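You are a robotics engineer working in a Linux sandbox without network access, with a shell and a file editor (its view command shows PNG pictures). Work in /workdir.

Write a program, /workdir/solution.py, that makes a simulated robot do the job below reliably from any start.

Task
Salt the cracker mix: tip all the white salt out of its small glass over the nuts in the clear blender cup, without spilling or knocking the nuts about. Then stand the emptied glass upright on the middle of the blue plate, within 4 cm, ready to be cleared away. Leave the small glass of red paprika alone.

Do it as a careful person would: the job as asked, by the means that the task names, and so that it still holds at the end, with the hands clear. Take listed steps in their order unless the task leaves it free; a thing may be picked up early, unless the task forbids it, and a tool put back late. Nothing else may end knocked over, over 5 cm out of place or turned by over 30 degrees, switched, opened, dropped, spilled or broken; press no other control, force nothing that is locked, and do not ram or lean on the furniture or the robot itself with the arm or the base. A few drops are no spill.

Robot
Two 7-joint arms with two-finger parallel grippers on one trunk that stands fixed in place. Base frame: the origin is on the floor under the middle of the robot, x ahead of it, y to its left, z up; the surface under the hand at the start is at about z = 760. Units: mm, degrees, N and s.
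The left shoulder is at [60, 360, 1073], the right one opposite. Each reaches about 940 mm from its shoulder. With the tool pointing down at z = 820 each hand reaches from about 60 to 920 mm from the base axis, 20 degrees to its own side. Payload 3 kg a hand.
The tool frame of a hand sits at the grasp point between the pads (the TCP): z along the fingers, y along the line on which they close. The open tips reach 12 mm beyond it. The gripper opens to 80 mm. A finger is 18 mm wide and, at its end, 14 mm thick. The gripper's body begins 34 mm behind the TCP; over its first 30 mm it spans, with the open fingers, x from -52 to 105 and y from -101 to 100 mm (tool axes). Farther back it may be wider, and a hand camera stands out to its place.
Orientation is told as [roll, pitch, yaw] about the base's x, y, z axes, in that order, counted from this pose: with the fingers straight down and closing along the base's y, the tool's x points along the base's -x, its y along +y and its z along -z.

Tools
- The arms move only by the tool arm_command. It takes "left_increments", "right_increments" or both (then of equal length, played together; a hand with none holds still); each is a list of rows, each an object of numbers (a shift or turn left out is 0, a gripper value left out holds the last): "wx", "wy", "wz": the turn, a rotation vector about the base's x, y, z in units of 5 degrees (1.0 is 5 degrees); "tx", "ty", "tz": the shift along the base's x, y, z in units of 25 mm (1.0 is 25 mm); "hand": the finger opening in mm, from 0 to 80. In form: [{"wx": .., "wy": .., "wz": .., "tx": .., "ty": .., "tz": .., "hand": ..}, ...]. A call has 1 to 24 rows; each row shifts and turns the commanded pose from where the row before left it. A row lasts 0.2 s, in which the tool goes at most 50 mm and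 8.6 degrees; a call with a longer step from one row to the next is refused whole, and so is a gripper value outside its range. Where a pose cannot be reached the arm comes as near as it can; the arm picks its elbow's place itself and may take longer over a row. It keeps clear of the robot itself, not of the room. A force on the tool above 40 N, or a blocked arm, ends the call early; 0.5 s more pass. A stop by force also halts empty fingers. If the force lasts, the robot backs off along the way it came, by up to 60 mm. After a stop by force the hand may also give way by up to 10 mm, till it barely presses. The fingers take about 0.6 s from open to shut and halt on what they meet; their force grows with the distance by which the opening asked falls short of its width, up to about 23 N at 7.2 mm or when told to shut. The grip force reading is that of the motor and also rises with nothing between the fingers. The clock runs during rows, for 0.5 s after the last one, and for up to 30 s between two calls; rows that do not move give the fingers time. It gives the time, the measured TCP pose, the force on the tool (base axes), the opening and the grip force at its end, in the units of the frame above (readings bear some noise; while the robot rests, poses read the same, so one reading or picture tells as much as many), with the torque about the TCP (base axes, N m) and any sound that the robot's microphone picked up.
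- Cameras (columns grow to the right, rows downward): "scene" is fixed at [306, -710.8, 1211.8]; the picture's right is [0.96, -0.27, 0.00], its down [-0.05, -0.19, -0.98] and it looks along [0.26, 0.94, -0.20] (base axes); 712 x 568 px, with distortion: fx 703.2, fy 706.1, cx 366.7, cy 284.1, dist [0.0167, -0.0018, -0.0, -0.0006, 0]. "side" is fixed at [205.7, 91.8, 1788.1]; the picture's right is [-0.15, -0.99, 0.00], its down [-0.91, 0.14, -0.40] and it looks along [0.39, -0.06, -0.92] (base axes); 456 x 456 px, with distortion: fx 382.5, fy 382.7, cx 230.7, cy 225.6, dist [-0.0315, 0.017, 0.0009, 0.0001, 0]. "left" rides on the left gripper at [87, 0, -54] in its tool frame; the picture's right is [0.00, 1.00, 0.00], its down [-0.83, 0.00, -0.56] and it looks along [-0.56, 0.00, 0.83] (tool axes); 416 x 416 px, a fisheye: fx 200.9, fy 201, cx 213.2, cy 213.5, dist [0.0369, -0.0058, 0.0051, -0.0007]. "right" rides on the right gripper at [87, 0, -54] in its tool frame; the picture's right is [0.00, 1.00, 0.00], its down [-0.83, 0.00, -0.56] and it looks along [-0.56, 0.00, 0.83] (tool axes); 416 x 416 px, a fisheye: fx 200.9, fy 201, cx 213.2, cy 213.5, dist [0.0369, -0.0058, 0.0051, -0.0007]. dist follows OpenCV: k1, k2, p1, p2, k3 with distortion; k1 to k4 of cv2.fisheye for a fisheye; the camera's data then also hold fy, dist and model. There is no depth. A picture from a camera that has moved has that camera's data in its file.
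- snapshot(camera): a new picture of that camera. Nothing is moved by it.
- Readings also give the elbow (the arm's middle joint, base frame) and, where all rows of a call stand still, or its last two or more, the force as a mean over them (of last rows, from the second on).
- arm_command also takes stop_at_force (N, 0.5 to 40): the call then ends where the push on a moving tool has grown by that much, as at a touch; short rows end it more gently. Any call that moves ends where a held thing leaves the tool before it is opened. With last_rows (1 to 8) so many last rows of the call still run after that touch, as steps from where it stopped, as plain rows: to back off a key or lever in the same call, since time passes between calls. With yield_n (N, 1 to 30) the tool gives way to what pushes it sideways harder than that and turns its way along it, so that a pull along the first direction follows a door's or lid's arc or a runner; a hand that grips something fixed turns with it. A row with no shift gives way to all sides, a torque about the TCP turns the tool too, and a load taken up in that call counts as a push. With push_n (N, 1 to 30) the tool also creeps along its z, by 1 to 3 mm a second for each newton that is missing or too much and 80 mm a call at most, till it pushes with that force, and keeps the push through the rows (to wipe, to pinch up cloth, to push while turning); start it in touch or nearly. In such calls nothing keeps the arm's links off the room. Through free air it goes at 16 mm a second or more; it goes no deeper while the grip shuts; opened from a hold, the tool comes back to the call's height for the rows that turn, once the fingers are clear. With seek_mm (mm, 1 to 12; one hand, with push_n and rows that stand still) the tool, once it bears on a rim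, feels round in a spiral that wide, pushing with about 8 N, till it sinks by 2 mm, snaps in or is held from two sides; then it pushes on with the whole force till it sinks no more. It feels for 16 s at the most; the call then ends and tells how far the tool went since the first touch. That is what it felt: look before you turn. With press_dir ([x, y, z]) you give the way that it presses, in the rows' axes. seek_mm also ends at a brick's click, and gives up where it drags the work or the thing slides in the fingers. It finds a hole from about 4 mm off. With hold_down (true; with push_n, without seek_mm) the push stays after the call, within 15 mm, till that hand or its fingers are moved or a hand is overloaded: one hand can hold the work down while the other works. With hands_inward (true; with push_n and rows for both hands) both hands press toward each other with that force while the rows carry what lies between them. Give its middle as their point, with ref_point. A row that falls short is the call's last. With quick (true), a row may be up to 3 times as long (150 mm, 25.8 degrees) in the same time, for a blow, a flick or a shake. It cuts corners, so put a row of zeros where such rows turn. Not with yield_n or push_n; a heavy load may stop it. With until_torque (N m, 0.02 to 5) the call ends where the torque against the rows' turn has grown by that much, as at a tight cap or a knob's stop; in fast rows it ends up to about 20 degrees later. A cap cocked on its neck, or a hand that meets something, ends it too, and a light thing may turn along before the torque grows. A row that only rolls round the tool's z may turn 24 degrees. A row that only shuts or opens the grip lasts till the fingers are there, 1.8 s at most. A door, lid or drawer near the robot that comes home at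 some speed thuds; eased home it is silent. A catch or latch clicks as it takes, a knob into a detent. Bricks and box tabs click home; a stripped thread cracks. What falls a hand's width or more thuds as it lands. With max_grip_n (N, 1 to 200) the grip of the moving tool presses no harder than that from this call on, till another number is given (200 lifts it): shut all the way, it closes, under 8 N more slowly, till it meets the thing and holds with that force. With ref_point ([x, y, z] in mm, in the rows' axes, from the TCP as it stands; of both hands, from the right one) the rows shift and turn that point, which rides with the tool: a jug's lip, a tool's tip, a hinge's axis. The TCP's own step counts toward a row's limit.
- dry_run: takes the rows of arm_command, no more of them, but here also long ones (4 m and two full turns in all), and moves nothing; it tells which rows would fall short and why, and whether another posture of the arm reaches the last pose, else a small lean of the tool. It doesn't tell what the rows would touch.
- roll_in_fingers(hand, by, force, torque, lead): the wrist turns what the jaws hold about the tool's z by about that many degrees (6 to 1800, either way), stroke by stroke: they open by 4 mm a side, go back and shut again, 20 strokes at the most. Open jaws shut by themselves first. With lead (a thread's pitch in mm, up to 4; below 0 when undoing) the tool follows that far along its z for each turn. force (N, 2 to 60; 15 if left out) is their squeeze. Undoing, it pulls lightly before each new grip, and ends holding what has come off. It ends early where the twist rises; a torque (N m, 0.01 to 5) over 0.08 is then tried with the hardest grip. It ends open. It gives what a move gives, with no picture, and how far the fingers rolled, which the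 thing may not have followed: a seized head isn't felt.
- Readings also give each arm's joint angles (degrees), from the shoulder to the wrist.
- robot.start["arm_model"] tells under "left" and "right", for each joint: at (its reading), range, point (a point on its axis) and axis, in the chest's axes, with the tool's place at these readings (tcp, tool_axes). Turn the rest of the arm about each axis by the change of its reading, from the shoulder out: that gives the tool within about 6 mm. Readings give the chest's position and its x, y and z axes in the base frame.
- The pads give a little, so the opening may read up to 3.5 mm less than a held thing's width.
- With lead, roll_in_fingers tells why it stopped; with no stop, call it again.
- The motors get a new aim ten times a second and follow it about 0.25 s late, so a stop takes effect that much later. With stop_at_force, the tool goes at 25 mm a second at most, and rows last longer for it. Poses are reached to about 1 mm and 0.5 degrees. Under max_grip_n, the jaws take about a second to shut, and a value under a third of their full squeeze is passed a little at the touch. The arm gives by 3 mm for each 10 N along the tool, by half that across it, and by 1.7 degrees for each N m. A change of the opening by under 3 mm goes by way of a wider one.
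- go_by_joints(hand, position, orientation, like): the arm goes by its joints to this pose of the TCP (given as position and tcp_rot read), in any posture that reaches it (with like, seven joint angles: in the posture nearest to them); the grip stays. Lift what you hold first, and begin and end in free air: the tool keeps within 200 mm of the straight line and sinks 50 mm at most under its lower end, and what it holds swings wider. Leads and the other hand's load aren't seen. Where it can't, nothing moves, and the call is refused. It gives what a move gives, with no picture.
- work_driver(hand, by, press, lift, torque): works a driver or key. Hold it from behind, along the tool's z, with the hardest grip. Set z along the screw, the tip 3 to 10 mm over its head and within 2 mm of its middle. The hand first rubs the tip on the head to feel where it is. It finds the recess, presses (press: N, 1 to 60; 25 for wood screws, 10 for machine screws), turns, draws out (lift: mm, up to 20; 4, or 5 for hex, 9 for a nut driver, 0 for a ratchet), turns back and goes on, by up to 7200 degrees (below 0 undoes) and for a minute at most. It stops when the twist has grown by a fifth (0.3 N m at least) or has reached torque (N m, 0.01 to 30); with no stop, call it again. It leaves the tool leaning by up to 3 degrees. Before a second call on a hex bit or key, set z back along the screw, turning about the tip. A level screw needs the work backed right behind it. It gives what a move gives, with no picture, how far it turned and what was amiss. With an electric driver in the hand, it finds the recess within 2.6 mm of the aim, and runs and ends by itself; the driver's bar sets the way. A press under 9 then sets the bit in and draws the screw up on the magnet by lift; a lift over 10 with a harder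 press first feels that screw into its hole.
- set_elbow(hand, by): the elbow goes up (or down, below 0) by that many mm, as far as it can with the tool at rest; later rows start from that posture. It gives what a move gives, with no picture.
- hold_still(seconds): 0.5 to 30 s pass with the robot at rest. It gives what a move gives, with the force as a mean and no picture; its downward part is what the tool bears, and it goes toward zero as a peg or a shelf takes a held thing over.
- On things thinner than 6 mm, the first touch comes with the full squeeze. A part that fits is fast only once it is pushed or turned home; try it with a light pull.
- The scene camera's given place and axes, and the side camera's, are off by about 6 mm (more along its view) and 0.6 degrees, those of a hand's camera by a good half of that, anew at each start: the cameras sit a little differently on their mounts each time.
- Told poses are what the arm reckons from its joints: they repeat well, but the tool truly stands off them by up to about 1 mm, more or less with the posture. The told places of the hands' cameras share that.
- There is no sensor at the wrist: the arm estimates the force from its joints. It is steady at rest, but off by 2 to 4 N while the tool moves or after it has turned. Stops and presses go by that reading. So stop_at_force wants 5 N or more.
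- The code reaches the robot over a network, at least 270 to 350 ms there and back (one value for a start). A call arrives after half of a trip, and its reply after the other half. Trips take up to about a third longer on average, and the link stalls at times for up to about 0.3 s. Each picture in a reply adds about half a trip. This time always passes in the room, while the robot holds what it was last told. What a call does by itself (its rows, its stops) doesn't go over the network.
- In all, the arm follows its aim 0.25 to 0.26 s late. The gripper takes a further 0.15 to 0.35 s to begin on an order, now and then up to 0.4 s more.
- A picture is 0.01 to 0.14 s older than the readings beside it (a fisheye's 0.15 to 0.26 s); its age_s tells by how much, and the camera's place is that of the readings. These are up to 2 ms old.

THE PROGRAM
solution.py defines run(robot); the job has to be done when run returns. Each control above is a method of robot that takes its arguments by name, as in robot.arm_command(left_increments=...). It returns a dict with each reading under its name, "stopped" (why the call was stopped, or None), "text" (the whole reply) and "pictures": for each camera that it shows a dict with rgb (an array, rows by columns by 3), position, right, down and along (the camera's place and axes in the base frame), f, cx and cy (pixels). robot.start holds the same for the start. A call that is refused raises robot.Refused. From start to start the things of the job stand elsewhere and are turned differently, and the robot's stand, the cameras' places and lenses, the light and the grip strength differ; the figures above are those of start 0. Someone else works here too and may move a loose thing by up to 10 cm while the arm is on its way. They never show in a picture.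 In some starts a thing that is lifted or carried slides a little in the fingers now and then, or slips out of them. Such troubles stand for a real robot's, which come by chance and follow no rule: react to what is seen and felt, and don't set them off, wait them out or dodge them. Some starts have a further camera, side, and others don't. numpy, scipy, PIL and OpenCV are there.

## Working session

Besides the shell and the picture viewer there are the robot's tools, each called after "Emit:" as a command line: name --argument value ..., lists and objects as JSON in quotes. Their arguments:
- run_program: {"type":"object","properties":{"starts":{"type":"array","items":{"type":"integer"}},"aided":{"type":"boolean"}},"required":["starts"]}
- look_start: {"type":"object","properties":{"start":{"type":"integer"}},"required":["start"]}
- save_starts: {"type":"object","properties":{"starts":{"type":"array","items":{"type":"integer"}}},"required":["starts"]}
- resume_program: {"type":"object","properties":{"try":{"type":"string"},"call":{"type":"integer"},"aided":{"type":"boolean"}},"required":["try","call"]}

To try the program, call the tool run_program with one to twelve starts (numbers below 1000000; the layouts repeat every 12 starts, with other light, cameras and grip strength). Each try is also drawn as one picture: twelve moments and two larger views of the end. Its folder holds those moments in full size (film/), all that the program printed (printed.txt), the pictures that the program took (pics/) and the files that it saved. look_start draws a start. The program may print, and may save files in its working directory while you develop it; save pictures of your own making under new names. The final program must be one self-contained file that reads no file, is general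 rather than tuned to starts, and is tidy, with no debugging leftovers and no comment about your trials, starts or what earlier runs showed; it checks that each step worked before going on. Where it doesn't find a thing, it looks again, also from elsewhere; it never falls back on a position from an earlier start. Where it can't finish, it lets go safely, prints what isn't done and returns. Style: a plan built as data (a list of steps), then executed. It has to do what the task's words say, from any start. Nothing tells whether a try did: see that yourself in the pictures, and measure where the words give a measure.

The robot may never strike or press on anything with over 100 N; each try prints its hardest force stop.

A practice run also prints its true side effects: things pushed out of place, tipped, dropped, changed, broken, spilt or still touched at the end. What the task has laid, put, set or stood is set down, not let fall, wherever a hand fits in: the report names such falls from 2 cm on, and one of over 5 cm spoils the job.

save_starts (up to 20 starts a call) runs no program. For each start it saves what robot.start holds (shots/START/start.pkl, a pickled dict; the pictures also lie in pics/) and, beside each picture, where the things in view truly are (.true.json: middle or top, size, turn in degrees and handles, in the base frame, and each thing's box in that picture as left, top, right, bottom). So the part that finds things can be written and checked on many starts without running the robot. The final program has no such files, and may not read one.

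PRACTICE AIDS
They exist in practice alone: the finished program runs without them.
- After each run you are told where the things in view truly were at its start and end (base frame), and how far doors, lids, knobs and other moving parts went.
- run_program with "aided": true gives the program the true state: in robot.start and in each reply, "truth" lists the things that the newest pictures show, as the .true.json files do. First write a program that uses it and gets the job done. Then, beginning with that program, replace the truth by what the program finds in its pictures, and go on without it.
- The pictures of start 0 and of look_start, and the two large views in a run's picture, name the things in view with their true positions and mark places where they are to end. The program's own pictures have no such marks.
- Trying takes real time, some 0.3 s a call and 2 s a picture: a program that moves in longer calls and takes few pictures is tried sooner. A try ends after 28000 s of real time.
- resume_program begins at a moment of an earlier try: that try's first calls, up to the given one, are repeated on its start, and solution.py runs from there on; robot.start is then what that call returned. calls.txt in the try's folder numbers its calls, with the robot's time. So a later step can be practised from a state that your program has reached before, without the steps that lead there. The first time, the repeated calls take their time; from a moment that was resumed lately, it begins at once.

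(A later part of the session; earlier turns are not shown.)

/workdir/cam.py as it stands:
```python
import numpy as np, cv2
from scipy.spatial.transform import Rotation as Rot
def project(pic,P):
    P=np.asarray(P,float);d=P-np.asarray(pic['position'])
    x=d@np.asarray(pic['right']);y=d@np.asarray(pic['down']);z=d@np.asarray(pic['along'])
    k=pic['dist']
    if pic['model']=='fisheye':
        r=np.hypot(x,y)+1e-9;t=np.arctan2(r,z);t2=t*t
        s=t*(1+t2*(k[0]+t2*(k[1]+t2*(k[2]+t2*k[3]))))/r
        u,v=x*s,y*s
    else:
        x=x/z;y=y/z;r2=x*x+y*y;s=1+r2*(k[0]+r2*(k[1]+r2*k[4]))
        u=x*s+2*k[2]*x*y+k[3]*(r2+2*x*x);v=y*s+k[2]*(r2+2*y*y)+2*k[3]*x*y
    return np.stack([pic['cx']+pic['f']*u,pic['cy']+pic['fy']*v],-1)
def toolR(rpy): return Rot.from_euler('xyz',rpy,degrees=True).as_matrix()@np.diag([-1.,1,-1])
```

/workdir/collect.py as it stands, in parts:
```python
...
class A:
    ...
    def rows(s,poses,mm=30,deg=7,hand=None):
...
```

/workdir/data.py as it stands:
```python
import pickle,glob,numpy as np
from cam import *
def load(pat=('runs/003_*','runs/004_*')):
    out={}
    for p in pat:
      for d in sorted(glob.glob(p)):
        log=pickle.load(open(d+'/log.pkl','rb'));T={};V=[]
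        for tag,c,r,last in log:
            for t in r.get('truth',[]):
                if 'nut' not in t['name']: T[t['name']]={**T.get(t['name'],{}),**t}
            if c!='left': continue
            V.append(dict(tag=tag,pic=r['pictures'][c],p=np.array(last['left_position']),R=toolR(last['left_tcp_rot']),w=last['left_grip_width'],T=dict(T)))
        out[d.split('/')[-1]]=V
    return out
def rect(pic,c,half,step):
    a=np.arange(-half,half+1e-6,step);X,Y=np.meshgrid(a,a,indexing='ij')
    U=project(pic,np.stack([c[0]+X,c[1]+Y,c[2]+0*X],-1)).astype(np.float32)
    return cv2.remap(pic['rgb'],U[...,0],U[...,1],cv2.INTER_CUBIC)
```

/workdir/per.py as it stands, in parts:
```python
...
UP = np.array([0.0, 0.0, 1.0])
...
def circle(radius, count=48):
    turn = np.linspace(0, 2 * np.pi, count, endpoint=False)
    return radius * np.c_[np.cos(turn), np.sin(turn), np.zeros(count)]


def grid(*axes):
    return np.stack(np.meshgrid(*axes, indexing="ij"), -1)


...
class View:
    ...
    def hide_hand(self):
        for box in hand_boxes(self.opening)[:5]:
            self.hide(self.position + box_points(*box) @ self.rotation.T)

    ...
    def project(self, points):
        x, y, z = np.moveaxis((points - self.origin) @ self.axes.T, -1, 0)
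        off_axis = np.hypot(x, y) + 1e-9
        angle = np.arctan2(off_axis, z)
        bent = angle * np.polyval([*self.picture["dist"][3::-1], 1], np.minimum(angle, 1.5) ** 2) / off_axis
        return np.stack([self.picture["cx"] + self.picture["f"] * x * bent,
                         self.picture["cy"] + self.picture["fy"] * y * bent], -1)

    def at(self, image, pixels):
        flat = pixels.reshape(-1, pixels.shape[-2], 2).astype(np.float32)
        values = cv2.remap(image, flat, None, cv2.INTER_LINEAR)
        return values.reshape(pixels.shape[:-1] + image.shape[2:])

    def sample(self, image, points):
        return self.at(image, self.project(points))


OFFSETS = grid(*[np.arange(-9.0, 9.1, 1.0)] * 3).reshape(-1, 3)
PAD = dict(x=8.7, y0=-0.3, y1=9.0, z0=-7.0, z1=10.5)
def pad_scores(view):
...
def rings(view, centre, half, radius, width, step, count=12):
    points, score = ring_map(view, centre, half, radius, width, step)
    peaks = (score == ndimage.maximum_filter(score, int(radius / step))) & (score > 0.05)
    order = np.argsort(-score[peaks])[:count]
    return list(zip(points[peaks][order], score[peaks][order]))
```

View /workdir/v/z.png

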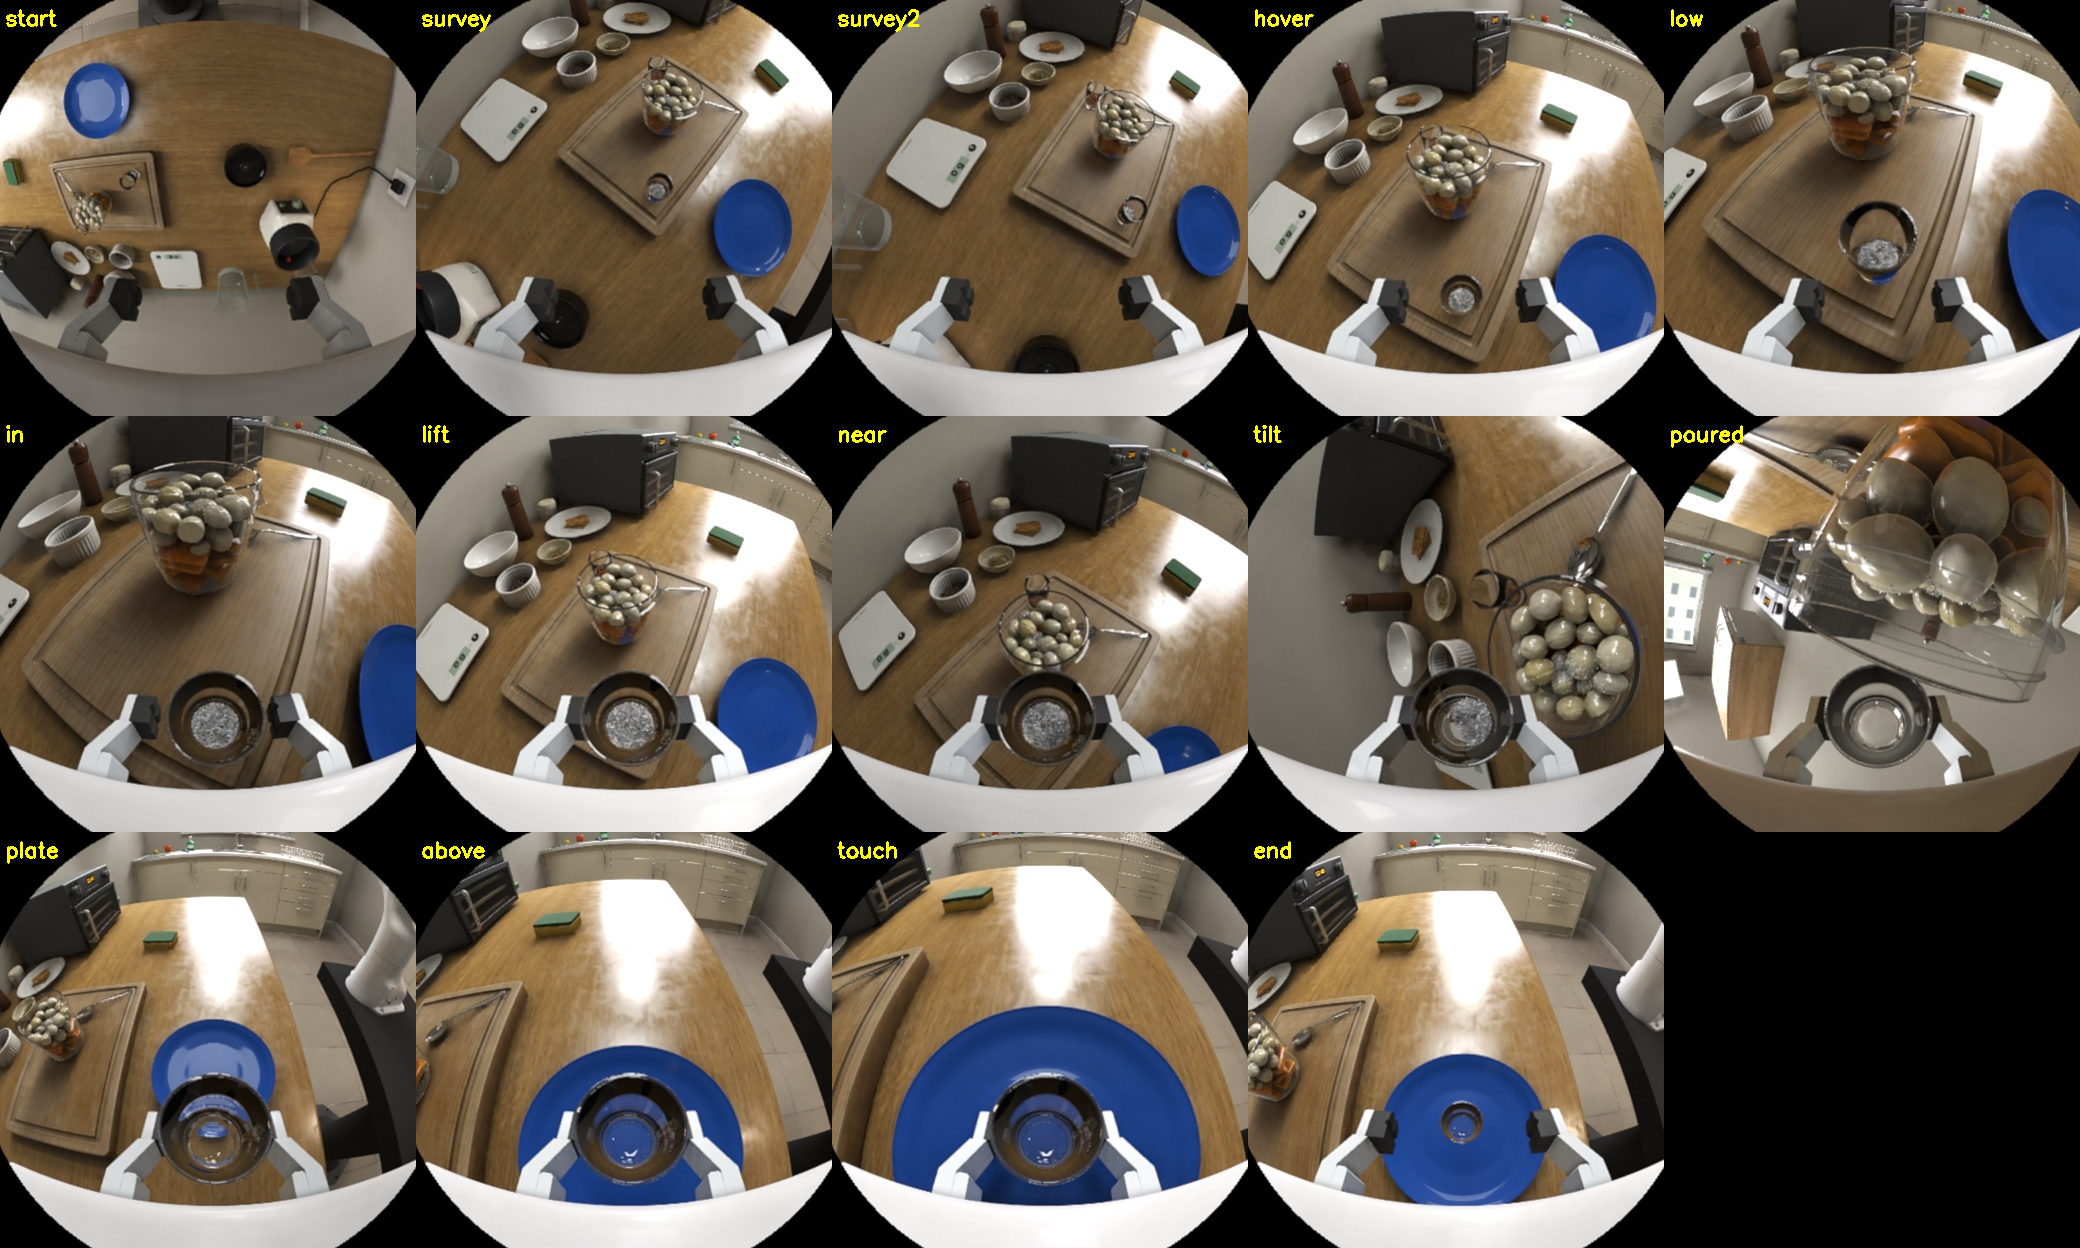

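```bash
cd /workdir && python3 - <<'E'
import re
s=open('per.py').read()
s=s.replace("np.arange(-9.0, 9.1, 1.0)] * 3","np.arange(-14.0, 14.1, 1.0)] * 3")
open('per.py','w').write(s)
E
cat > t10.py <<'E'
from data import *
from per import *
import time,pickle
np.set_printoptions(precision=1,suppress=True,linewidth=220)
D=load();OFF={}
for k,V in D.items():
    tot=0
    for v in V:
        if v['tag'] in('start','survey','survey2','hover','low','in'):
            w=View(v['pic'],v['p'],v['R'],v['w']);tot=tot+pad_scores(w)
    off=OFFSETS[tot.argmax()];OFF[k]=off
    out=[]
    for v in V:
        if v['tag'] in('survey','survey2','hover','low','in'):
            w=View(v['pic'],v['p'],v['R'],v['w']);w.hide_hand();w.origin=w.origin+v['R']@off
            g=np.array(v['T']['salt glass']['centre'])+[0,0,28]
            c=np.array(v['T']['blender cup']['centre'])+[0,0,50]
            rg=rings(w,np.array([800,-30,844.]),200,20,1.5,1.0,20)
            rc=rings(w,np.array([800,-30,888.]),200,50,2.0,1.5,20)
            def f(rs,t):
                i=int(np.argmin([np.linalg.norm(p-t) for p,s in rs]))
                return '#%d %s %.2f/%.2f'%(i,(rs[i][0]-t)[:2],rs[i][1],rs[1 if i==0 else 0][1])
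            out.append('%s G%s C%s'%(v['tag'][:1],f(rg,g),f(rc,c)))
    print(k[4:],off,'\n   '+'\n   '.join(out))
pickle.dump(OFF,open('off.pkl','wb'))
E
time python3 t10.py
```

```text
start11 [-4.  2.  3.] 
   s G#1 [1. 1.] 0.51/0.56 C#4 [4.5 0. ] 0.31/0.41
   h G#0 [0. 1.] 0.51/0.46 C#1 [ 4.5 -1.5] 0.42/0.46
   l G#0 [0. 1.] 0.62/0.56 C#0 [ 4.5 -7.5] 0.32/0.28
   i G#8 [-1.  2.] 0.39/0.54 C#0 [ 3.  -4.5] 0.34/0.29
start2 [  3.   3. -10.] 
   s G#0 [-1. -1.] 0.74/0.65 C#0 [ 4.5 -4. ] 0.42/0.36
   h G#0 [0. 1.] 0.72/0.58 C#0 [ 0.  -2.5] 0.50/0.44
   l G#0 [0. 1.] 0.70/0.52 C#0 [ 3. -4.] 0.46/0.36
   i G#0 [0. 1.] 0.56/0.53 C#0 [ 0.  -2.5] 0.38/0.30
start4 [-4.  1.  1.] 
   s G#0 [ 0. -2.] 0.66/0.49 C#6 [ 4.  -6.5] 0.21/0.45
   h G#0 [-1.  1.] 0.57/0.53 C#0 [ 2.5 -2. ] 0.50/0.46
   l G#0 [-1.  2.] 0.68/0.53 C#3 [ 2.5 -5. ] 0.26/0.36
   i G#2 [0. 2.] 0.45/0.50 C#1 [ 2.5 -5. ] 0.27/0.29
start24 [-1.  3. -1.] 
   s G#1 [1. 1.] 0.66/0.72 C#1 [3.5 0.5] 0.46/0.49
   s G#1 [1. 0.] 0.65/0.65 C#0 [5.  3.5] 0.59/0.44
   h G#0 [0. 2.] 0.68/0.42 C#2 [3.5 0.5] 0.36/0.58
   l G#0 [0. 1.] 0.66/0.52 C#0 [ 3.5 -2.5] 0.44/0.26
   i G#1 [0. 1.] 0.46/0.58 C#0 [ 3.5 -2.5] 0.34/0.31
start25 [-4.  0.  4.] 
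   s G#3 [0. 2.] 0.49/0.67 C#2 [-1.5  3.5] 0.37/0.45
   s G#0 [1. 2.] 0.67/0.63 C#0 [3.  3.5] 0.36/0.36
   h G#0 [-1.  2.] 0.55/0.52 C#5 [1.5 0.5] 0.31/0.50
   l G#0 [-2.  2.] 0.60/0.49 C#0 [1.5 0.5] 0.41/0.28
   i G#10 [-1.  2.] 0.37/0.46 C#0 [4.5 2. ] 0.44/0.30
start26 [-2. -3.  3.] 
   s G#0 [0. 0.] 0.72/0.65 C#0 [ 4.5 -2.5] 0.41/0.38
   s G#0 [0. 1.] 0.75/0.63 C#0 [3.  3.5] 0.46/0.35
   h G#0 [0. 2.] 0.69/0.65 C#0 [ 3. -1.] 0.49/0.39
   l G#0 [0. 1.] 0.70/0.51 C#0 [6. 8.] 0.35/0.32
   i G#3 [0. 1.] 0.43/0.53 C#4 [ 0. -1.] 0.23/0.31
start27 [ 5. -1. -1.] 
   s G#0 [0. 0.] 0.64/0.56 C#3 [-3.   4.5] 0.30/0.39
   s G#0 [-1.  0.] 0.65/0.50 C#1 [ 3. -3.] 0.39/0.43
   h G#1 [0. 2.] 0.50/0.57 C#0 [3. 0.] 0.52/0.43
   l G#0 [0. 2.] 0.65/0.49 C#2 [ 3.  -4.5] 0.30/0.37
   i G#1 [0. 2.] 0.49/0.49 C#0 [ 4.5 -4.5] 0.38/0.34
start28 [-4. -2. -8.] 
   s G#0 [ 0. -1.] 0.68/0.48 C#1 [ 2.5 -3.5] 0.33/0.41
   s G#0 [0. 0.] 0.66/0.41 C#1 [1.  8.5] 0.36/0.38
   h G#0 [0. 2.] 0.57/0.55 C#0 [2.5 1. ] 0.50/0.45
   l G#0 [-1.  1.] 0.69/0.52 C#0 [ 1. -2.] 0.34/0.34
   i G#1 [-1.  1.] 0.57/0.57 C#0 [ 1.  -3.5] 0.34/0.28
start29 [ 1. -2.  0.] 
   s G#0 [-1.  3.] 0.63/0.58 C#3 [1.5 5.5] 0.32/0.40
   s G#0 [0. 2.] 0.68/0.55 C#1 [3.  8.5] 0.38/0.39
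   h G#0 [-1.  3.] 0.65/0.46 C#10 [3. 1.] 0.22/0.51
   l G#0 [-1.  2.] 0.69/0.45 C#0 [1.5 2.5] 0.27/0.23
   i G#0 [-1.  2.] 0.48/0.46 C#0 [3. 1.] 0.38/0.27
start30 [-5. -1.  5.] 
   s G#0 [2. 0.] 0.68/0.49 C#7 [ 7. -5.] 0.23/0.45
   s G#0 [1. 0.] 0.73/0.40 C#3 [4. 7.] 0.35/0.44
   h G#0 [0. 1.] 0.68/0.44 C#3 [ 2.5 -3.5] 0.43/0.51
   l G#0 [0. 0.] 0.70/0.47 C#0 [ 5.5 -5. ] 0.37/0.28
   i G#2 [-1.  0.] 0.46/0.49 C#0 [ 7.  -6.5] 0.35/0.32
start31 [0. 0. 4.] 
   s G#0 [0. 3.] 0.65/0.54 C#3 [1.5 7.5] 0.32/0.46
   s G#0 [0. 3.] 0.63/0.56 C#1 [4.5 1.5] 0.34/0.40
   h G#0 [-1.  3.] 0.61/0.45 C#6 [4.5 0. ] 0.24/0.52
   l G#0 [-1.  2.] 0.69/0.49 C#0 [1.5 3. ] 0.36/0.29
   i G#4 [0. 2.] 0.42/0.49 C#0 [1.5 1.5] 0.40/0.30
start32 [-3. -2.  0.] 
   s G#0 [0. 2.] 0.62/0.53 C#1 [1.5 2.5] 0.38/0.39
   s G#0 [0. 3.] 0.58/0.58 C#0 [3. 7.] 0.43/0.36
   h G#0 [0. 2.] 0.53/0.44 C#0 [4.5 1. ] 0.43/0.40
   l G#0 [-2.  3.] 0.60/0.50 C#3 [ 3. -2.] 0.25/0.29
   i G#4 [-1.  2.] 0.42/0.50 C#0 [ 1.5 -3.5] 0.32/0.26
start33 [ 2. -2. -4.] 
   s G#0 [0. 0.] 0.69/0.55 C#2 [ 3.  -0.5] 0.35/0.43
   s G#0 [0. 1.] 0.69/0.59 C#0 [ 3. -2.] 0.40/0.35
   h G#0 [0. 2.] 0.74/0.50 C#0 [ 3.  -0.5] 0.43/0.42
   l G#0 [-1.  2.] 0.72/0.45 C#0 [ 1.5 -2. ] 0.41/0.34
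   i G#0 [-1.  2.] 0.54/0.50 C#0 [-3.  1.] 0.30/0.30
start34 [ 2.  0. -1.] 
   s G#0 [1. 1.] 0.63/0.50 C#2 [3.  1.5] 0.35/0.37
   s G#0 [ 1. -1.] 0.72/0.46 C#1 [ 4.5 -7.5] 0.41/0.42
   h G#0 [1. 2.] 0.68/0.45 C#4 [ 6. -3.] 0.31/0.46
   l G#0 [0. 1.] 0.70/0.49 C#0 [ 12.  -13.5] 0.36/0.26
   i G#0 [0. 2.] 0.52/0.45 C#0 [ 4.5 -4.5] 0.35/0.29
start35 [-8.  1.  6.] 
   s G#1 [-1. -1.] 0.49/0.62 C#7 [-3.   7.5] 0.25/0.46
   s G#0 [0. 2.] 0.59/0.52 C#5 [ 1.5 -3. ] 0.26/0.45
   h G#1 [-1.  2.] 0.50/0.54 C#3 [ 4.5 -1.5] 0.33/0.49
   l G#0 [0. 2.] 0.61/0.50 C#6 [ 7.5 -7.5] 0.21/0.28
   i G#9 [0. 2.] 0.36/0.51 C#0 [ 4.5 -9. ] 0.32/0.27
real	0m18.399s
user	0m14.744s
sys	0m2.181s
```

```bash
cd /workdir && cat > t11.py <<'E'
from data import *
from per import *
import pickle
D=load();OFF=pickle.load(open('off.pkl','rb'));rows=[]
for tag in ('survey','survey2','hover','near','tilt'):
    r=[]
    for k,V in list(D.items())[3:][::2]:
        v=[v for v in V if v['tag']==tag][0];g=np.array(v['T']['blender cup']['centre'])+[0,0,50]
        pic=dict(v['pic']);pic['position']=pic['position']+v['R']@OFF[k]
        im=rect(pic,g,72,.5)[:,:,::-1].copy()
        for t in np.linspace(0,2*np.pi,24,endpoint=False):
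            cv2.circle(im,(int(round(144+100*np.cos(t))),int(round(144+100*np.sin(t)))),1,(0,255,0),-1)
        r.append(im)
    rows.append(np.hstack(r))
cv2.imwrite('v/z.png',np.vstack(rows))
print(V[0]['T'])
E
python3 t11.py
```

```text
{'salt glass': {'name': 'salt glass', 'centre': [730.0, -2.0, 816.0], 'size': [41.0, 40.0, 56.0], 'yaw': 128.0, 'tilt': 0, 'foot_top_z': [788.0, 844.0]}, 'blender cup': {'name': 'blender cup', 'centre': [798.0, -149.0, 838.0], 'size': [101.0, 104.0, 100.0], 'yaw': -90.0, 'tilt': 0, 'foot_top_z': [788.0, 888.0]}, 'side plate': {'name': 'side plate', 'top': [480.0, 180.0, 766.0], 'size': [117.0, 117.0], 'yaw': -95.0}}
```

View /workdir/v/z.png

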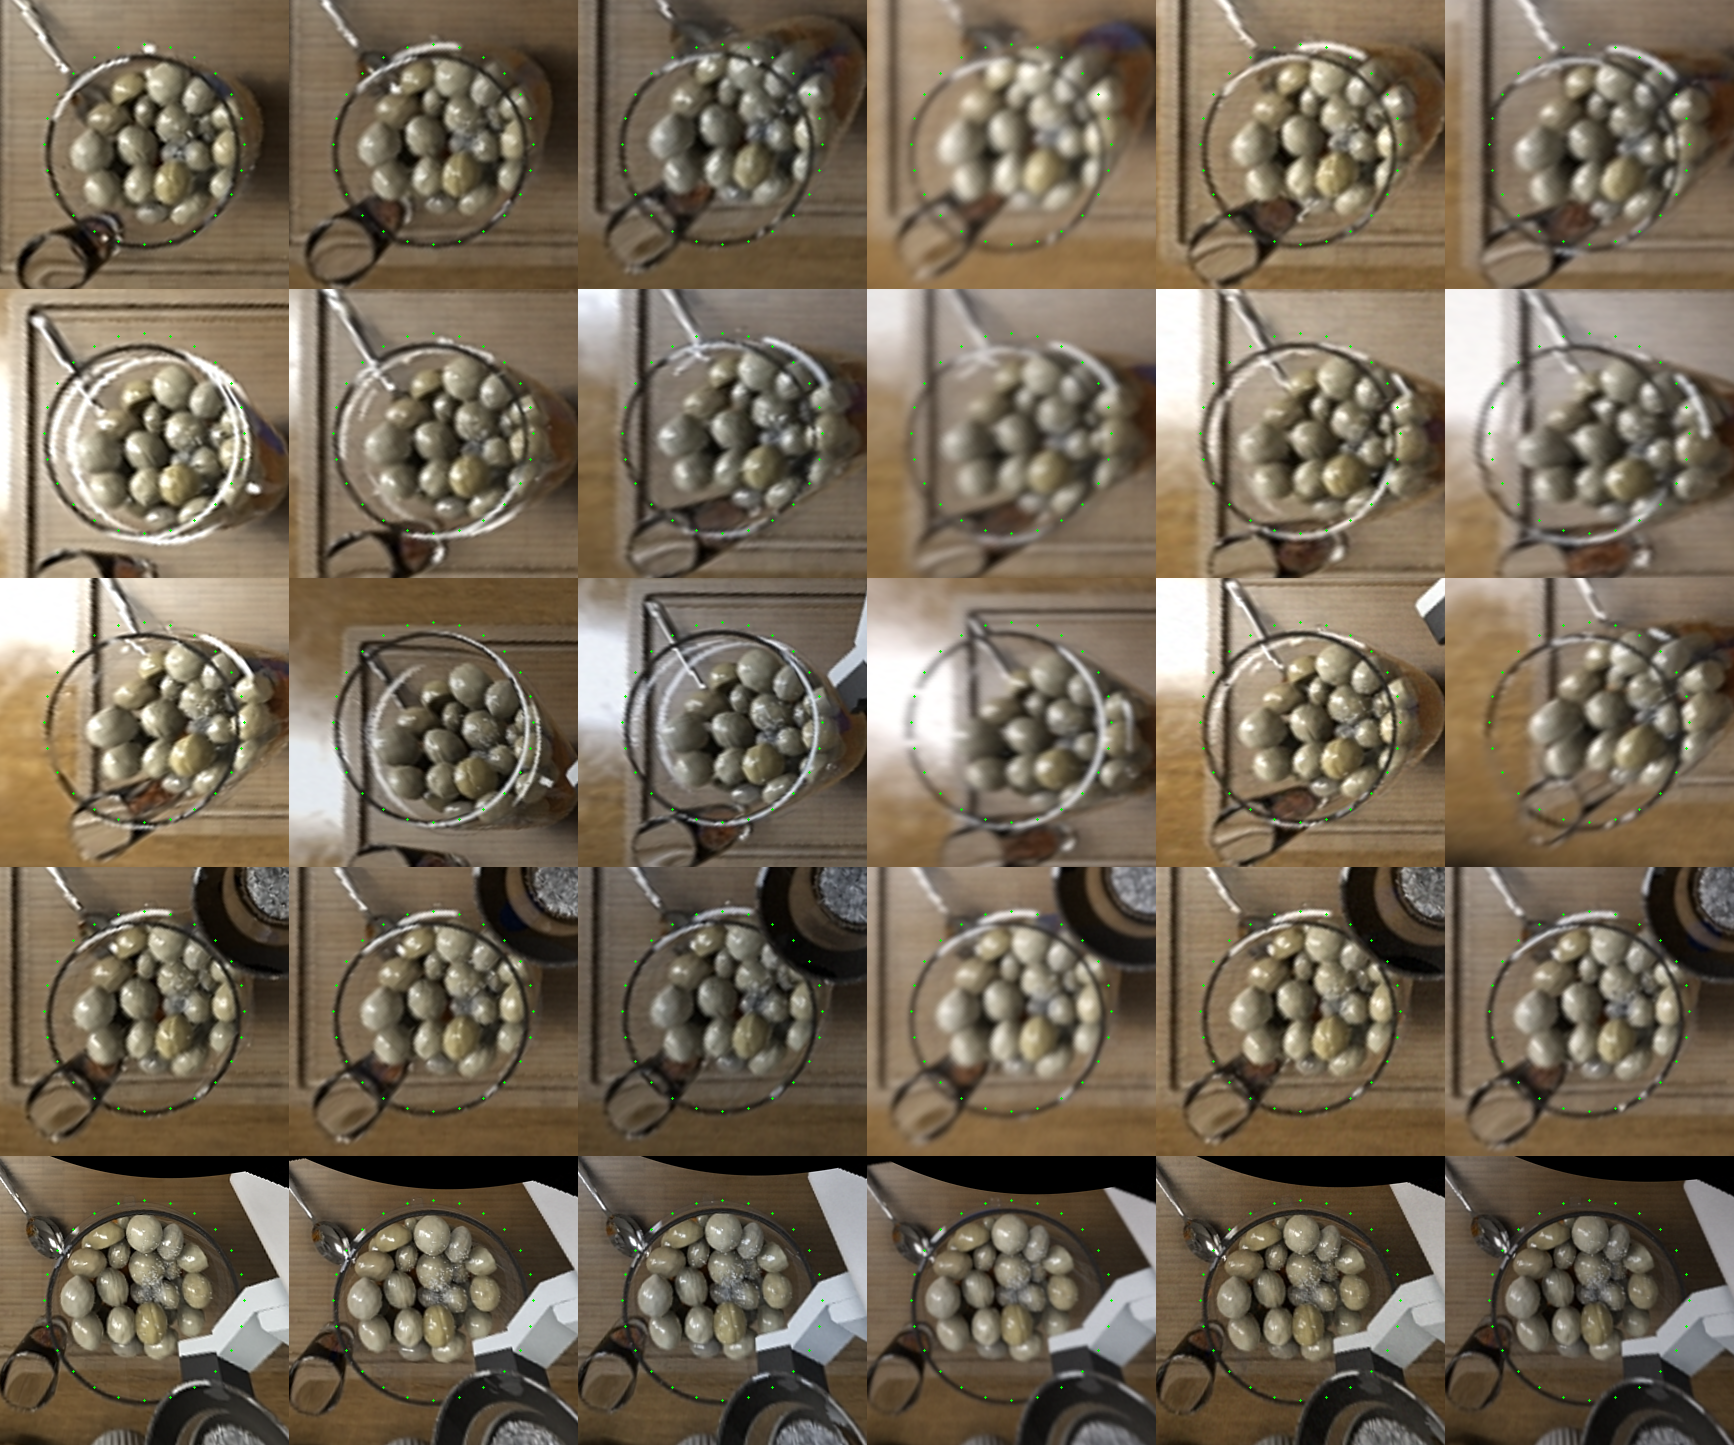

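```bash
cd /workdir && cat > t12.py <<'E'
from data import *
from per import *
import time,pickle
np.set_printoptions(precision=2,suppress=True,linewidth=220)
D=load();OFF=pickle.load(open('off.pkl','rb'))
def disc(r,s):
    P=grid(np.arange(-r,r+.1,s),np.arange(-r,r+.1,s),[0.]).reshape(-1,3);return P[np.linalg.norm(P,axis=1)<=r]
FC=[];FG=[]
for k,V in D.items():
    off=OFF[k]
    for v in V:
        if v['tag'] in('survey','survey2','hover','low','in','lift','near'):
            w=View(v['pic'],v['p'],v['R'],v['w']);w.hide_hand();w.origin=w.origin+v['R']@off
            g=np.array(v['T']['salt glass']['centre'])+[0,0,28]
            c=np.array(v['T']['blender cup']['centre'])+[3,0,50]
            table=w.sample(w.log,grid(np.arange(450,950,8.),np.arange(-300,300,8.),[765.]).reshape(-1,3))
            ok=w.sample(w.free,grid(np.arange(450,950,8.),np.arange(-300,300,8.),[765.]).reshape(-1,3))>.9
            wood=np.median(table[ok]@np.array([[1,-1,0],[0,1,-1],[.5,.4,.1]]).T,0)
            M=np.array([[1,-1,0],[0,1,-1],[.5,.4,.1]]).T
            for p,s in rings(w,np.array([800,-30,888.]),260,47.5,1.5,1.5,20):
                P=p+disc(36,1.5)-16*UP
                L=w.sample(w.log,P);G=w.sample(w.grey,P)
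                tex=np.mean([np.median(np.abs(G-w.sample(w.grey,P+d))) for d in circle(6,6)])
                col=np.median(L@M,0)-wood
                FC.append((k,v['tag'],np.linalg.norm(p-c),s,tex,*col,*(p-c)[:2]))
            if v['tag'] in('lift','near'): continue
            for p,s in rings(w,np.array([800,-30,844.]),260,20,1.5,1.0,30):
                P=p+disc(9,1)-43*UP
                L=w.sample(w.log,P)@M;S=w.sample(w.log,p+circle(38)-56*UP)@M
                rim=np.median(w.sample(w.grey,p+circle(19)))-np.median(w.sample(w.grey,p+circle(24)))
                FG.append((k,v['tag'],np.linalg.norm(p-g),s,rim,*(np.median(L,0)-np.median(S,0)),*(np.median(L,0)-wood),*(np.median(S,0)-wood),*(p-g)[:2]))
pickle.dump((FC,FG),open('feat.pkl','wb'))
for name,F,tol in(('cup',FC,6),('glass',FG,5)):
    for tag in ('survey','survey2','hover','low','in','lift','near'):
        A=np.array([f[2:] for f in F if f[1]==tag])
        if not len(A): continue
        T=A[A[:,0]<tol];print(name,tag,len(T));print('  min',T.min(0));print('  med',np.median(T,0));print('  max',T.max(0))
E
python3 t12.py
```

```text
cup survey 10
  min [ 1.41  0.29  0.28 -0.15 -0.13 -0.01 -1.   -5.5 ]
  med [ 3.1   0.42  0.31 -0.13 -0.1   0.08  1.75 -1.75]
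  max [ 5.59  0.54  0.38 -0.11 -0.04  0.16  4.    0.5 ]
cup survey2 8
  min [ 0.5   0.38  0.28 -0.14 -0.15 -0.09 -2.   -2.  ]
  med [ 2.62  0.44  0.31 -0.12 -0.09 -0.01  2.5  -0.25]
  max [ 3.2   0.64  0.39 -0.09 -0.03  0.14  3.    0.5 ]
cup hover 15
  min [ 1.    0.29  0.27 -0.11 -0.07 -0.15 -2.5  -5.  ]
  med [ 2.55  0.49  0.34 -0.09 -0.03 -0.04  1.    0.5 ]
  max [ 5.1   0.59  0.39 -0.06  0.01  0.05  3.    4.5 ]
cup low 13
  min [ 1.12  0.25  0.19 -0.1  -0.08 -0.03 -5.   -4.5 ]
  med [ 2.55  0.38  0.27 -0.09 -0.05  0.04 -0.5  -1.  ]
  max [ 5.02  0.49  0.32 -0.06 -0.01  0.18  2.5   2.5 ]
cup in 12
  min [ 1.12  0.26  0.01 -0.11 -0.19 -4.63 -3.5  -4.5 ]
  med [ 2.18  0.38  0.29 -0.08 -0.04  0.03 -0.5  -1.  ]
  max [ 4.61  0.51  0.34 -0.04  0.01  0.09  2.    2.  ]
cup lift 10
  min [ 0.5   0.4   0.32 -0.11 -0.07 -0.14 -2.   -4.  ]
  med [ 2.37  0.48  0.37 -0.08 -0.02 -0.09  1.   -0.25]
  max [ 4.47  0.6   0.41 -0.05  0.02  0.02  3.    2.  ]
cup near 15
  min [ 0.5   0.36  0.3  -0.11 -0.07 -0.32 -2.   -4.  ]
  med [ 3.54  0.52  0.34 -0.08 -0.03 -0.04 -0.5  -3.  ]
  max [ 4.3   0.58  0.36 -0.06 -0.01  0.04  2.5   0.  ]
glass survey 15
  min [ 0.    0.49 -0.51 -0.21 -0.31 -0.72 -0.21 -0.33 -0.9  -0.04 -0.09 -0.22 -1.   -2.  ]
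  med [ 1.41  0.65 -0.32 -0.15 -0.22 -0.32 -0.14 -0.25 -0.33 -0.   -0.01 -0.13  0.    0.  ]
  max [ 3.16  0.74  0.19 -0.04 -0.13  0.4  -0.07 -0.18  0.27  0.04  0.05 -0.01  2.    3.  ]
glass survey2 12
  min [ 0.    0.58 -0.46 -0.17 -0.24 -0.76 -0.2  -0.32 -0.77 -0.07 -0.17 -0.24 -1.   -1.  ]
  med [ 1.21  0.66 -0.36 -0.14 -0.19 -0.01 -0.15 -0.25 -0.13 -0.02 -0.06 -0.11  0.    1.  ]
  max [ 3.    0.75  0.23 -0.04 -0.05  0.26 -0.05 -0.07  0.09  0.03  0.03  0.08  1.    3.  ]
glass hover 15
  min [ 1.    0.5  -0.68 -0.19 -0.3   0.01 -0.17 -0.27 -0.25 -0.01 -0.04 -0.3  -1.    1.  ]
  med [ 2.    0.61 -0.33 -0.17 -0.24  0.11 -0.14 -0.23 -0.08  0.01  0.01 -0.23  0.    2.  ]
  max [ 3.16  0.74 -0.02 -0.14 -0.19  0.34 -0.12 -0.19  0.1   0.05  0.08 -0.14  1.    3.  ]
glass low 15
  min [ 0.    0.6  -0.75 -0.19 -0.29 -0.13 -0.17 -0.26 -0.41 -0.01 -0.04 -0.27 -2.    0.  ]
  med [ 2.    0.69 -0.5  -0.16 -0.23  0.13 -0.14 -0.22 -0.04  0.01  0.   -0.2   0.    2.  ]
  max [ 3.61  0.72 -0.23 -0.13 -0.18  0.26 -0.12 -0.2   0.18  0.07  0.08 -0.05  0.    3.  ]
glass in 15
  min [ 1.    0.36 -0.84 -0.19 -0.31  0.25 -0.17 -0.26 -0.24 -0.02 -0.07 -0.67 -1.    0.  ]
  med [ 2.    0.46 -0.56 -0.16 -0.22  0.42 -0.15 -0.23 -0.04  0.01 -0.02 -0.47  0.    2.  ]
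  max [ 2.24  0.57 -0.04 -0.12 -0.16  0.66 -0.11 -0.2   0.16  0.07  0.09 -0.28  0.    2.  ]
```

```bash
cd /workdir && cat >> per.py <<'E'


def arc_map(view, centre, half, radius, step, line, sigma=1.2, arcs=12, soft=0.15):
    reach = int((radius + 4 * sigma) / step) + 1
    span = np.arange(-int(half / step) - reach, int(half / step) + reach + 1) * step
    points = centre + grid(span, span, [0.0])[:, :, 0]
    pixels = view.project(points)
    grey, free = view.at(view.grey, pixels), view.at(view.free, pixels)
    around = grid(*[np.arange(-reach, reach + 1) * step] * 2) @ [1, 1j]
    across = (np.abs(around) - radius) / sigma
    bell = np.exp(-0.5 * across ** 2)
    profile = (1 - across ** 2) * bell if line else across * bell
    total = seen = 0
    for turn in np.arange(arcs) * 2 * np.pi / arcs:
        window = np.exp(-0.5 * (np.angle(around * np.exp(-1j * turn)) * arcs / 3) ** 2)
        kernel = window * profile
        weight = window * bell / (window * bell).sum()
        kernel = (kernel - kernel.sum() * weight) / (np.abs(kernel).sum() / 2)
        visible = cv2.filter2D(free, -1, weight) > 0.95
        total = total + visible * np.tanh(np.abs(cv2.filter2D(grey, -1, kernel)) / soft)
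        seen = seen + visible
    inner = (slice(reach, -reach),) * 2
    return points[inner], (total / np.maximum(seen, 0.7 * arcs))[inner]


def arcs(view, centre, half, radius, step, line, count=12, **k):
    points, score = arc_map(view, centre, half, radius, step, line, **k)
    peaks = (score == ndimage.maximum_filter(score, int(12 / step))) & (score > 0.05)
    order = np.argsort(-score[peaks])[:count]
    return list(zip(points[peaks][order], score[peaks][order]))
E
cat > t13.py <<'E'
from data import *
from per import *
import time,pickle
np.set_printoptions(precision=2,suppress=True,linewidth=220)
D=load();OFF=pickle.load(open('off.pkl','rb'))
W={}
for k,V in D.items():
    for v in V:
        w=View(v['pic'],v['p'],v['R'],v['w']);w.hide_hand();w.origin=w.origin+v['R']@OFF[k];v['W']=w
for rad,sig,soft,na in[(47.5,1.2,.15,12),(48.5,1.2,.15,12),(46.5,1.2,.15,12),(47.5,1.2,.3,12),(47.5,1.6,.2,12),(47.5,1.2,.15,8),(47.5,1.0,.15,16)]:
  print(rad,sig,soft,na)
  for tag in('survey','survey2','hover','near'):
    A=[]
    for k,V in D.items():
        for v in V:
            if v['tag']!=tag: continue
            c=np.array(v['T']['blender cup']['centre'])+[3,0,50]
            rs=arcs(v['W'],c,40,rad,1.0,True,sigma=sig,soft=soft,arcs=na)
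            A.append([*(rs[0][0]-c)[:2],rs[0][1],rs[0][1]-rs[1][1]])
    A=np.array(A);ok=np.hypot(A[:,0],A[:,1])<6
    print('   ',tag,ok.sum(),len(A),'mean',A[ok].mean(0),'std',A[ok].std(0)[:2],'min',A[ok].min(0)[2:])
E
time python3 t13.py
```

```text
47.5 1.2 0.15 12
    survey 15 15 mean [ 0.6  -1.6   0.73  0.41] std [1.08 1.62] min [0.42 0.17]
    survey2 11 12 mean [ 0.82 -1.36  0.76  0.39] std [0.72 1.23] min [0.41 0.15]
    hover 15 15 mean [-0.07 -0.93  0.86  0.46] std [1.06 1.29] min [0.63 0.38]
    near 15 15 mean [ 0.13 -0.73  0.89  0.46] std [0.72 1.  ] min [0.73 0.3 ]
48.5 1.2 0.15 12
    survey 15 15 mean [ 0.27 -1.93  0.65  0.33] std [1.53 1.91] min [0.36 0.13]
    survey2 11 12 mean [ 0.45 -1.82  0.72  0.37] std [1.37 2.25] min [0.4  0.15]
    hover 15 15 mean [-0.07 -0.6   0.83  0.45] std [1.18 1.96] min [0.54 0.32]
    near 15 15 mean [-0.13 -1.4   0.79  0.37] std [0.81 1.02] min [0.66 0.24]
46.5 1.2 0.15 12
    survey 13 15 mean [ 0.69 -2.15  0.69  0.36] std [0.99 2.51] min [0.35 0.08]
    survey2 12 12 mean [-0.17 -2.75  0.71  0.31] std [1.62 1.64] min [0.38 0.08]
    hover 15 15 mean [-0.2  -1.73  0.84  0.43] std [1.17 1.81] min [0.62 0.21]
    near 15 15 mean [ 0.6  -1.73  0.79  0.35] std [1.02 1.57] min [0.57 0.16]
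47.5 1.2 0.3 12
    survey 15 15 mean [ 0.47 -1.6   0.5   0.31] std [0.96 1.62] min [0.22 0.09]
    survey2 11 12 mean [ 0.91 -1.27  0.57  0.35] std [0.79 1.21] min [0.22 0.08]
    hover 15 15 mean [ 0.2  -0.93  0.69  0.44] std [0.91 1.24] min [0.42 0.28]
    near 15 15 mean [ 0.13 -0.73  0.68  0.4 ] std [0.72 1.  ] min [0.46 0.2 ]
47.5 1.6 0.2 12
    survey 15 15 mean [ 0.6  -1.53  0.71  0.37] std [1.08 1.59] min [0.4  0.07]
    survey2 11 12 mean [ 0.91 -1.36  0.75  0.36] std [0.79 1.23] min [0.42 0.08]
    hover 15 15 mean [ 0.   -1.    0.84  0.43] std [1.15 1.51] min [0.61 0.32]
    near 15 15 mean [ 0.13 -0.73  0.85  0.42] std [0.72 1.  ] min [0.7  0.28]
47.5 1.2 0.15 8
    survey 15 15 mean [ 0.33 -1.73  0.68  0.36] std [1.3  1.53] min [0.36 0.15]
    survey2 11 12 mean [ 0.64 -1.27  0.76  0.39] std [0.77 1.54] min [0.41 0.15]
    hover 15 15 mean [ 0.   -0.87  0.87  0.46] std [1.03 1.31] min [0.65 0.33]
    near 15 15 mean [-0.2  -0.87  0.84  0.41] std [0.83 0.96] min [0.73 0.31]
47.5 1.0 0.15 16
    survey 15 15 mean [ 0.53 -1.67  0.68  0.4 ] std [0.96 1.66] min [0.36 0.17]
    survey2 11 12 mean [ 0.91 -1.27  0.73  0.43] std [0.9  1.54] min [0.37 0.15]
    hover 15 15 mean [ 0.33 -0.87  0.82  0.48] std [0.94 1.36] min [0.55 0.29]
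    near 15 15 mean [ 0.13 -0.73  0.82  0.44] std [0.72 1.  ] min [0.67 0.32]
real	0m26.826s
user	0m24.785s
sys	0m1.186s
```

```bash
cd /workdir && cat > t14.py <<'E'
from data import *
from per import *
import time,pickle
np.set_printoptions(precision=2,suppress=True,linewidth=220)
D=load();OFF=pickle.load(open('off.pkl','rb'))
W={}
for k,V in D.items():
    for v in V:
        w=View(v['pic'],v['p'],v['R'],v['w']);w.hide_hand();w.origin=w.origin+v['R']@OFF[k];v['W']=w
for rad,sig,soft,na,line in[(20.3,1.0,.15,12,False),(20.3,1.0,.3,12,False),(21,1.0,.3,12,False),(19.5,1.0,.15,12,True),(18.5,1.5,.15,12,True),(19,1.2,.3,12,True)]:
  print(rad,sig,soft,na,line)
  for tag in('survey','survey2','hover','low','in','end'):
    A=[]
    for k,V in D.items():
        for v in V:
            if v['tag']!=tag: continue
            c=np.array(v['T']['salt glass']['centre'])+[0,0,28]
            rs=arcs(v['W'],c,30,rad,0.7,line,sigma=sig,soft=soft,arcs=na)
            A.append([*(rs[0][0]-c)[:2],rs[0][1],rs[0][1]-rs[1][1]])
    A=np.array(A);ok=np.hypot(A[:,0],A[:,1])<6
    print('   ',tag,ok.sum(),len(A),'mean',A[ok].mean(0),'std',A[ok].std(0)[:2],'min',A[ok].min(0)[2:])
E
time python3 t14.py
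```

```text
20.3 1.0 0.15 12 False
    survey 15 15 mean [0.   0.56 0.91 0.29] std [1.08 1.72] min [0.72 0.  ]
    survey2 12 12 mean [0.06 1.22 0.94 0.35] std [1.09 1.72] min [0.9 0.2]
    hover 15 15 mean [-0.42  1.45  0.81  0.22] std [0.62 1.1 ] min [0.68 0.05]
    low 15 15 mean [-0.61  1.54  0.97  0.31] std [1.02 1.26] min [0.92 0.18]
    in 6 15 mean [-0.7   1.28  0.66  0.13] std [1.14 1.53] min [0.57 0.03]
    end 15 15 mean [-0.19  2.38  0.86  0.42] std [0.97 0.84] min [0.71 0.12]
20.3 1.0 0.3 12 False
    survey 15 15 mean [-0.19  0.98  0.76  0.39] std [0.79 1.51] min [0.5  0.18]
    survey2 12 12 mean [0.35 1.34 0.81 0.43] std [0.97 1.26] min [0.74 0.29]
    hover 15 15 mean [-0.65  2.29  0.73  0.33] std [0.83 1.01] min [0.59 0.19]
    low 15 15 mean [-0.47  1.31  0.89  0.45] std [1.27 0.99] min [0.81 0.33]
    in 15 15 mean [-0.93  2.38  0.53  0.14] std [0.79 0.88] min [0.47 0.01]
    end 15 15 mean [-0.09  2.71  0.71  0.42] std [0.8 0.8] min [0.64 0.2 ]
21 1.0 0.3 12 False
    survey 15 15 mean [-1.31  1.73  0.71  0.34] std [1.35 1.77] min [0.45 0.12]
    survey2 12 12 mean [0.23 2.22 0.76 0.38] std [1.35 1.73] min [0.69 0.23]
    hover 15 15 mean [-1.17  3.5   0.68  0.28] std [0.71 0.85] min [0.56 0.15]
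    low 15 15 mean [-1.4   2.57  0.84  0.4 ] std [0.68 1.29] min [0.74 0.3 ]
    in 15 15 mean [-1.17  3.08  0.51  0.12] std [1.01 1.22] min [0.45 0.01]
    end 15 15 mean [-0.09  2.99  0.66  0.38] std [0.95 0.79] min [0.58 0.16]
19.5 1.0 0.15 12 True
    survey 14 15 mean [-2.    1.3   0.74  0.45] std [1.81 1.56] min [0.49 0.21]
    survey2 12 12 mean [0.06 2.45 0.78 0.46] std [1.84 1.97] min [0.68 0.35]
    hover 15 15 mean [-0.79  1.21  0.74  0.38] std [1.63 0.74] min [0.66 0.25]
    low 15 15 mean [-1.45  2.1   0.92  0.51] std [1.5  0.85] min [0.83 0.47]
    in 15 15 mean [0.09 0.42 0.6  0.23] std [1.42 1.08] min [0.47 0.06]
    end 15 15 mean [0.19 0.65 0.74 0.51] std [0.94 1.34] min [0.57 0.39]
18.5 1.5 0.15 12 True
    survey 14 15 mean [-1.1   1.75  0.87  0.44] std [2.18 2.15] min [0.72 0.34]
    survey2 12 12 mean [0.52 2.68 0.91 0.46] std [1.64 2.04] min [0.87 0.29]
    hover 15 15 mean [ 0.61 -0.14  0.83  0.38] std [2.04 1.7 ] min [0.73 0.22]
    low 14 15 mean [-1.95  3.25  0.94  0.44] std [1.06 0.57] min [0.89 0.36]
    in 15 15 mean [ 1.07 -1.31  0.69  0.26] std [1.67 1.4 ] min [0.5  0.06]
    end 15 15 mean [0.33 1.82 0.81 0.53] std [1.11 1.05] min [0.69 0.44]
19 1.2 0.3 12 True
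    survey 15 15 mean [-1.77  2.24  0.6   0.39] std [1.88 1.86] min [0.4 0.2]
    survey2 12 12 mean [0.18 3.21 0.66 0.42] std [1.85 1.44] min [0.54 0.35]
    hover 15 15 mean [-1.17  1.73  0.61  0.36] std [1.22 1.25] min [0.53 0.25]
    low 15 15 mean [-1.45  2.75  0.79  0.5 ] std [1.07 1.21] min [0.69 0.42]
    in 15 15 mean [0.56 0.42 0.57 0.32] std [1.28 1.37] min [0.45 0.18]
    end 15 15 mean [0.19 1.73 0.55 0.39] std [1.36 1.65] min [0.45 0.31]
real	0m24.718s
user	0m23.374s
sys	0m1.021s
```

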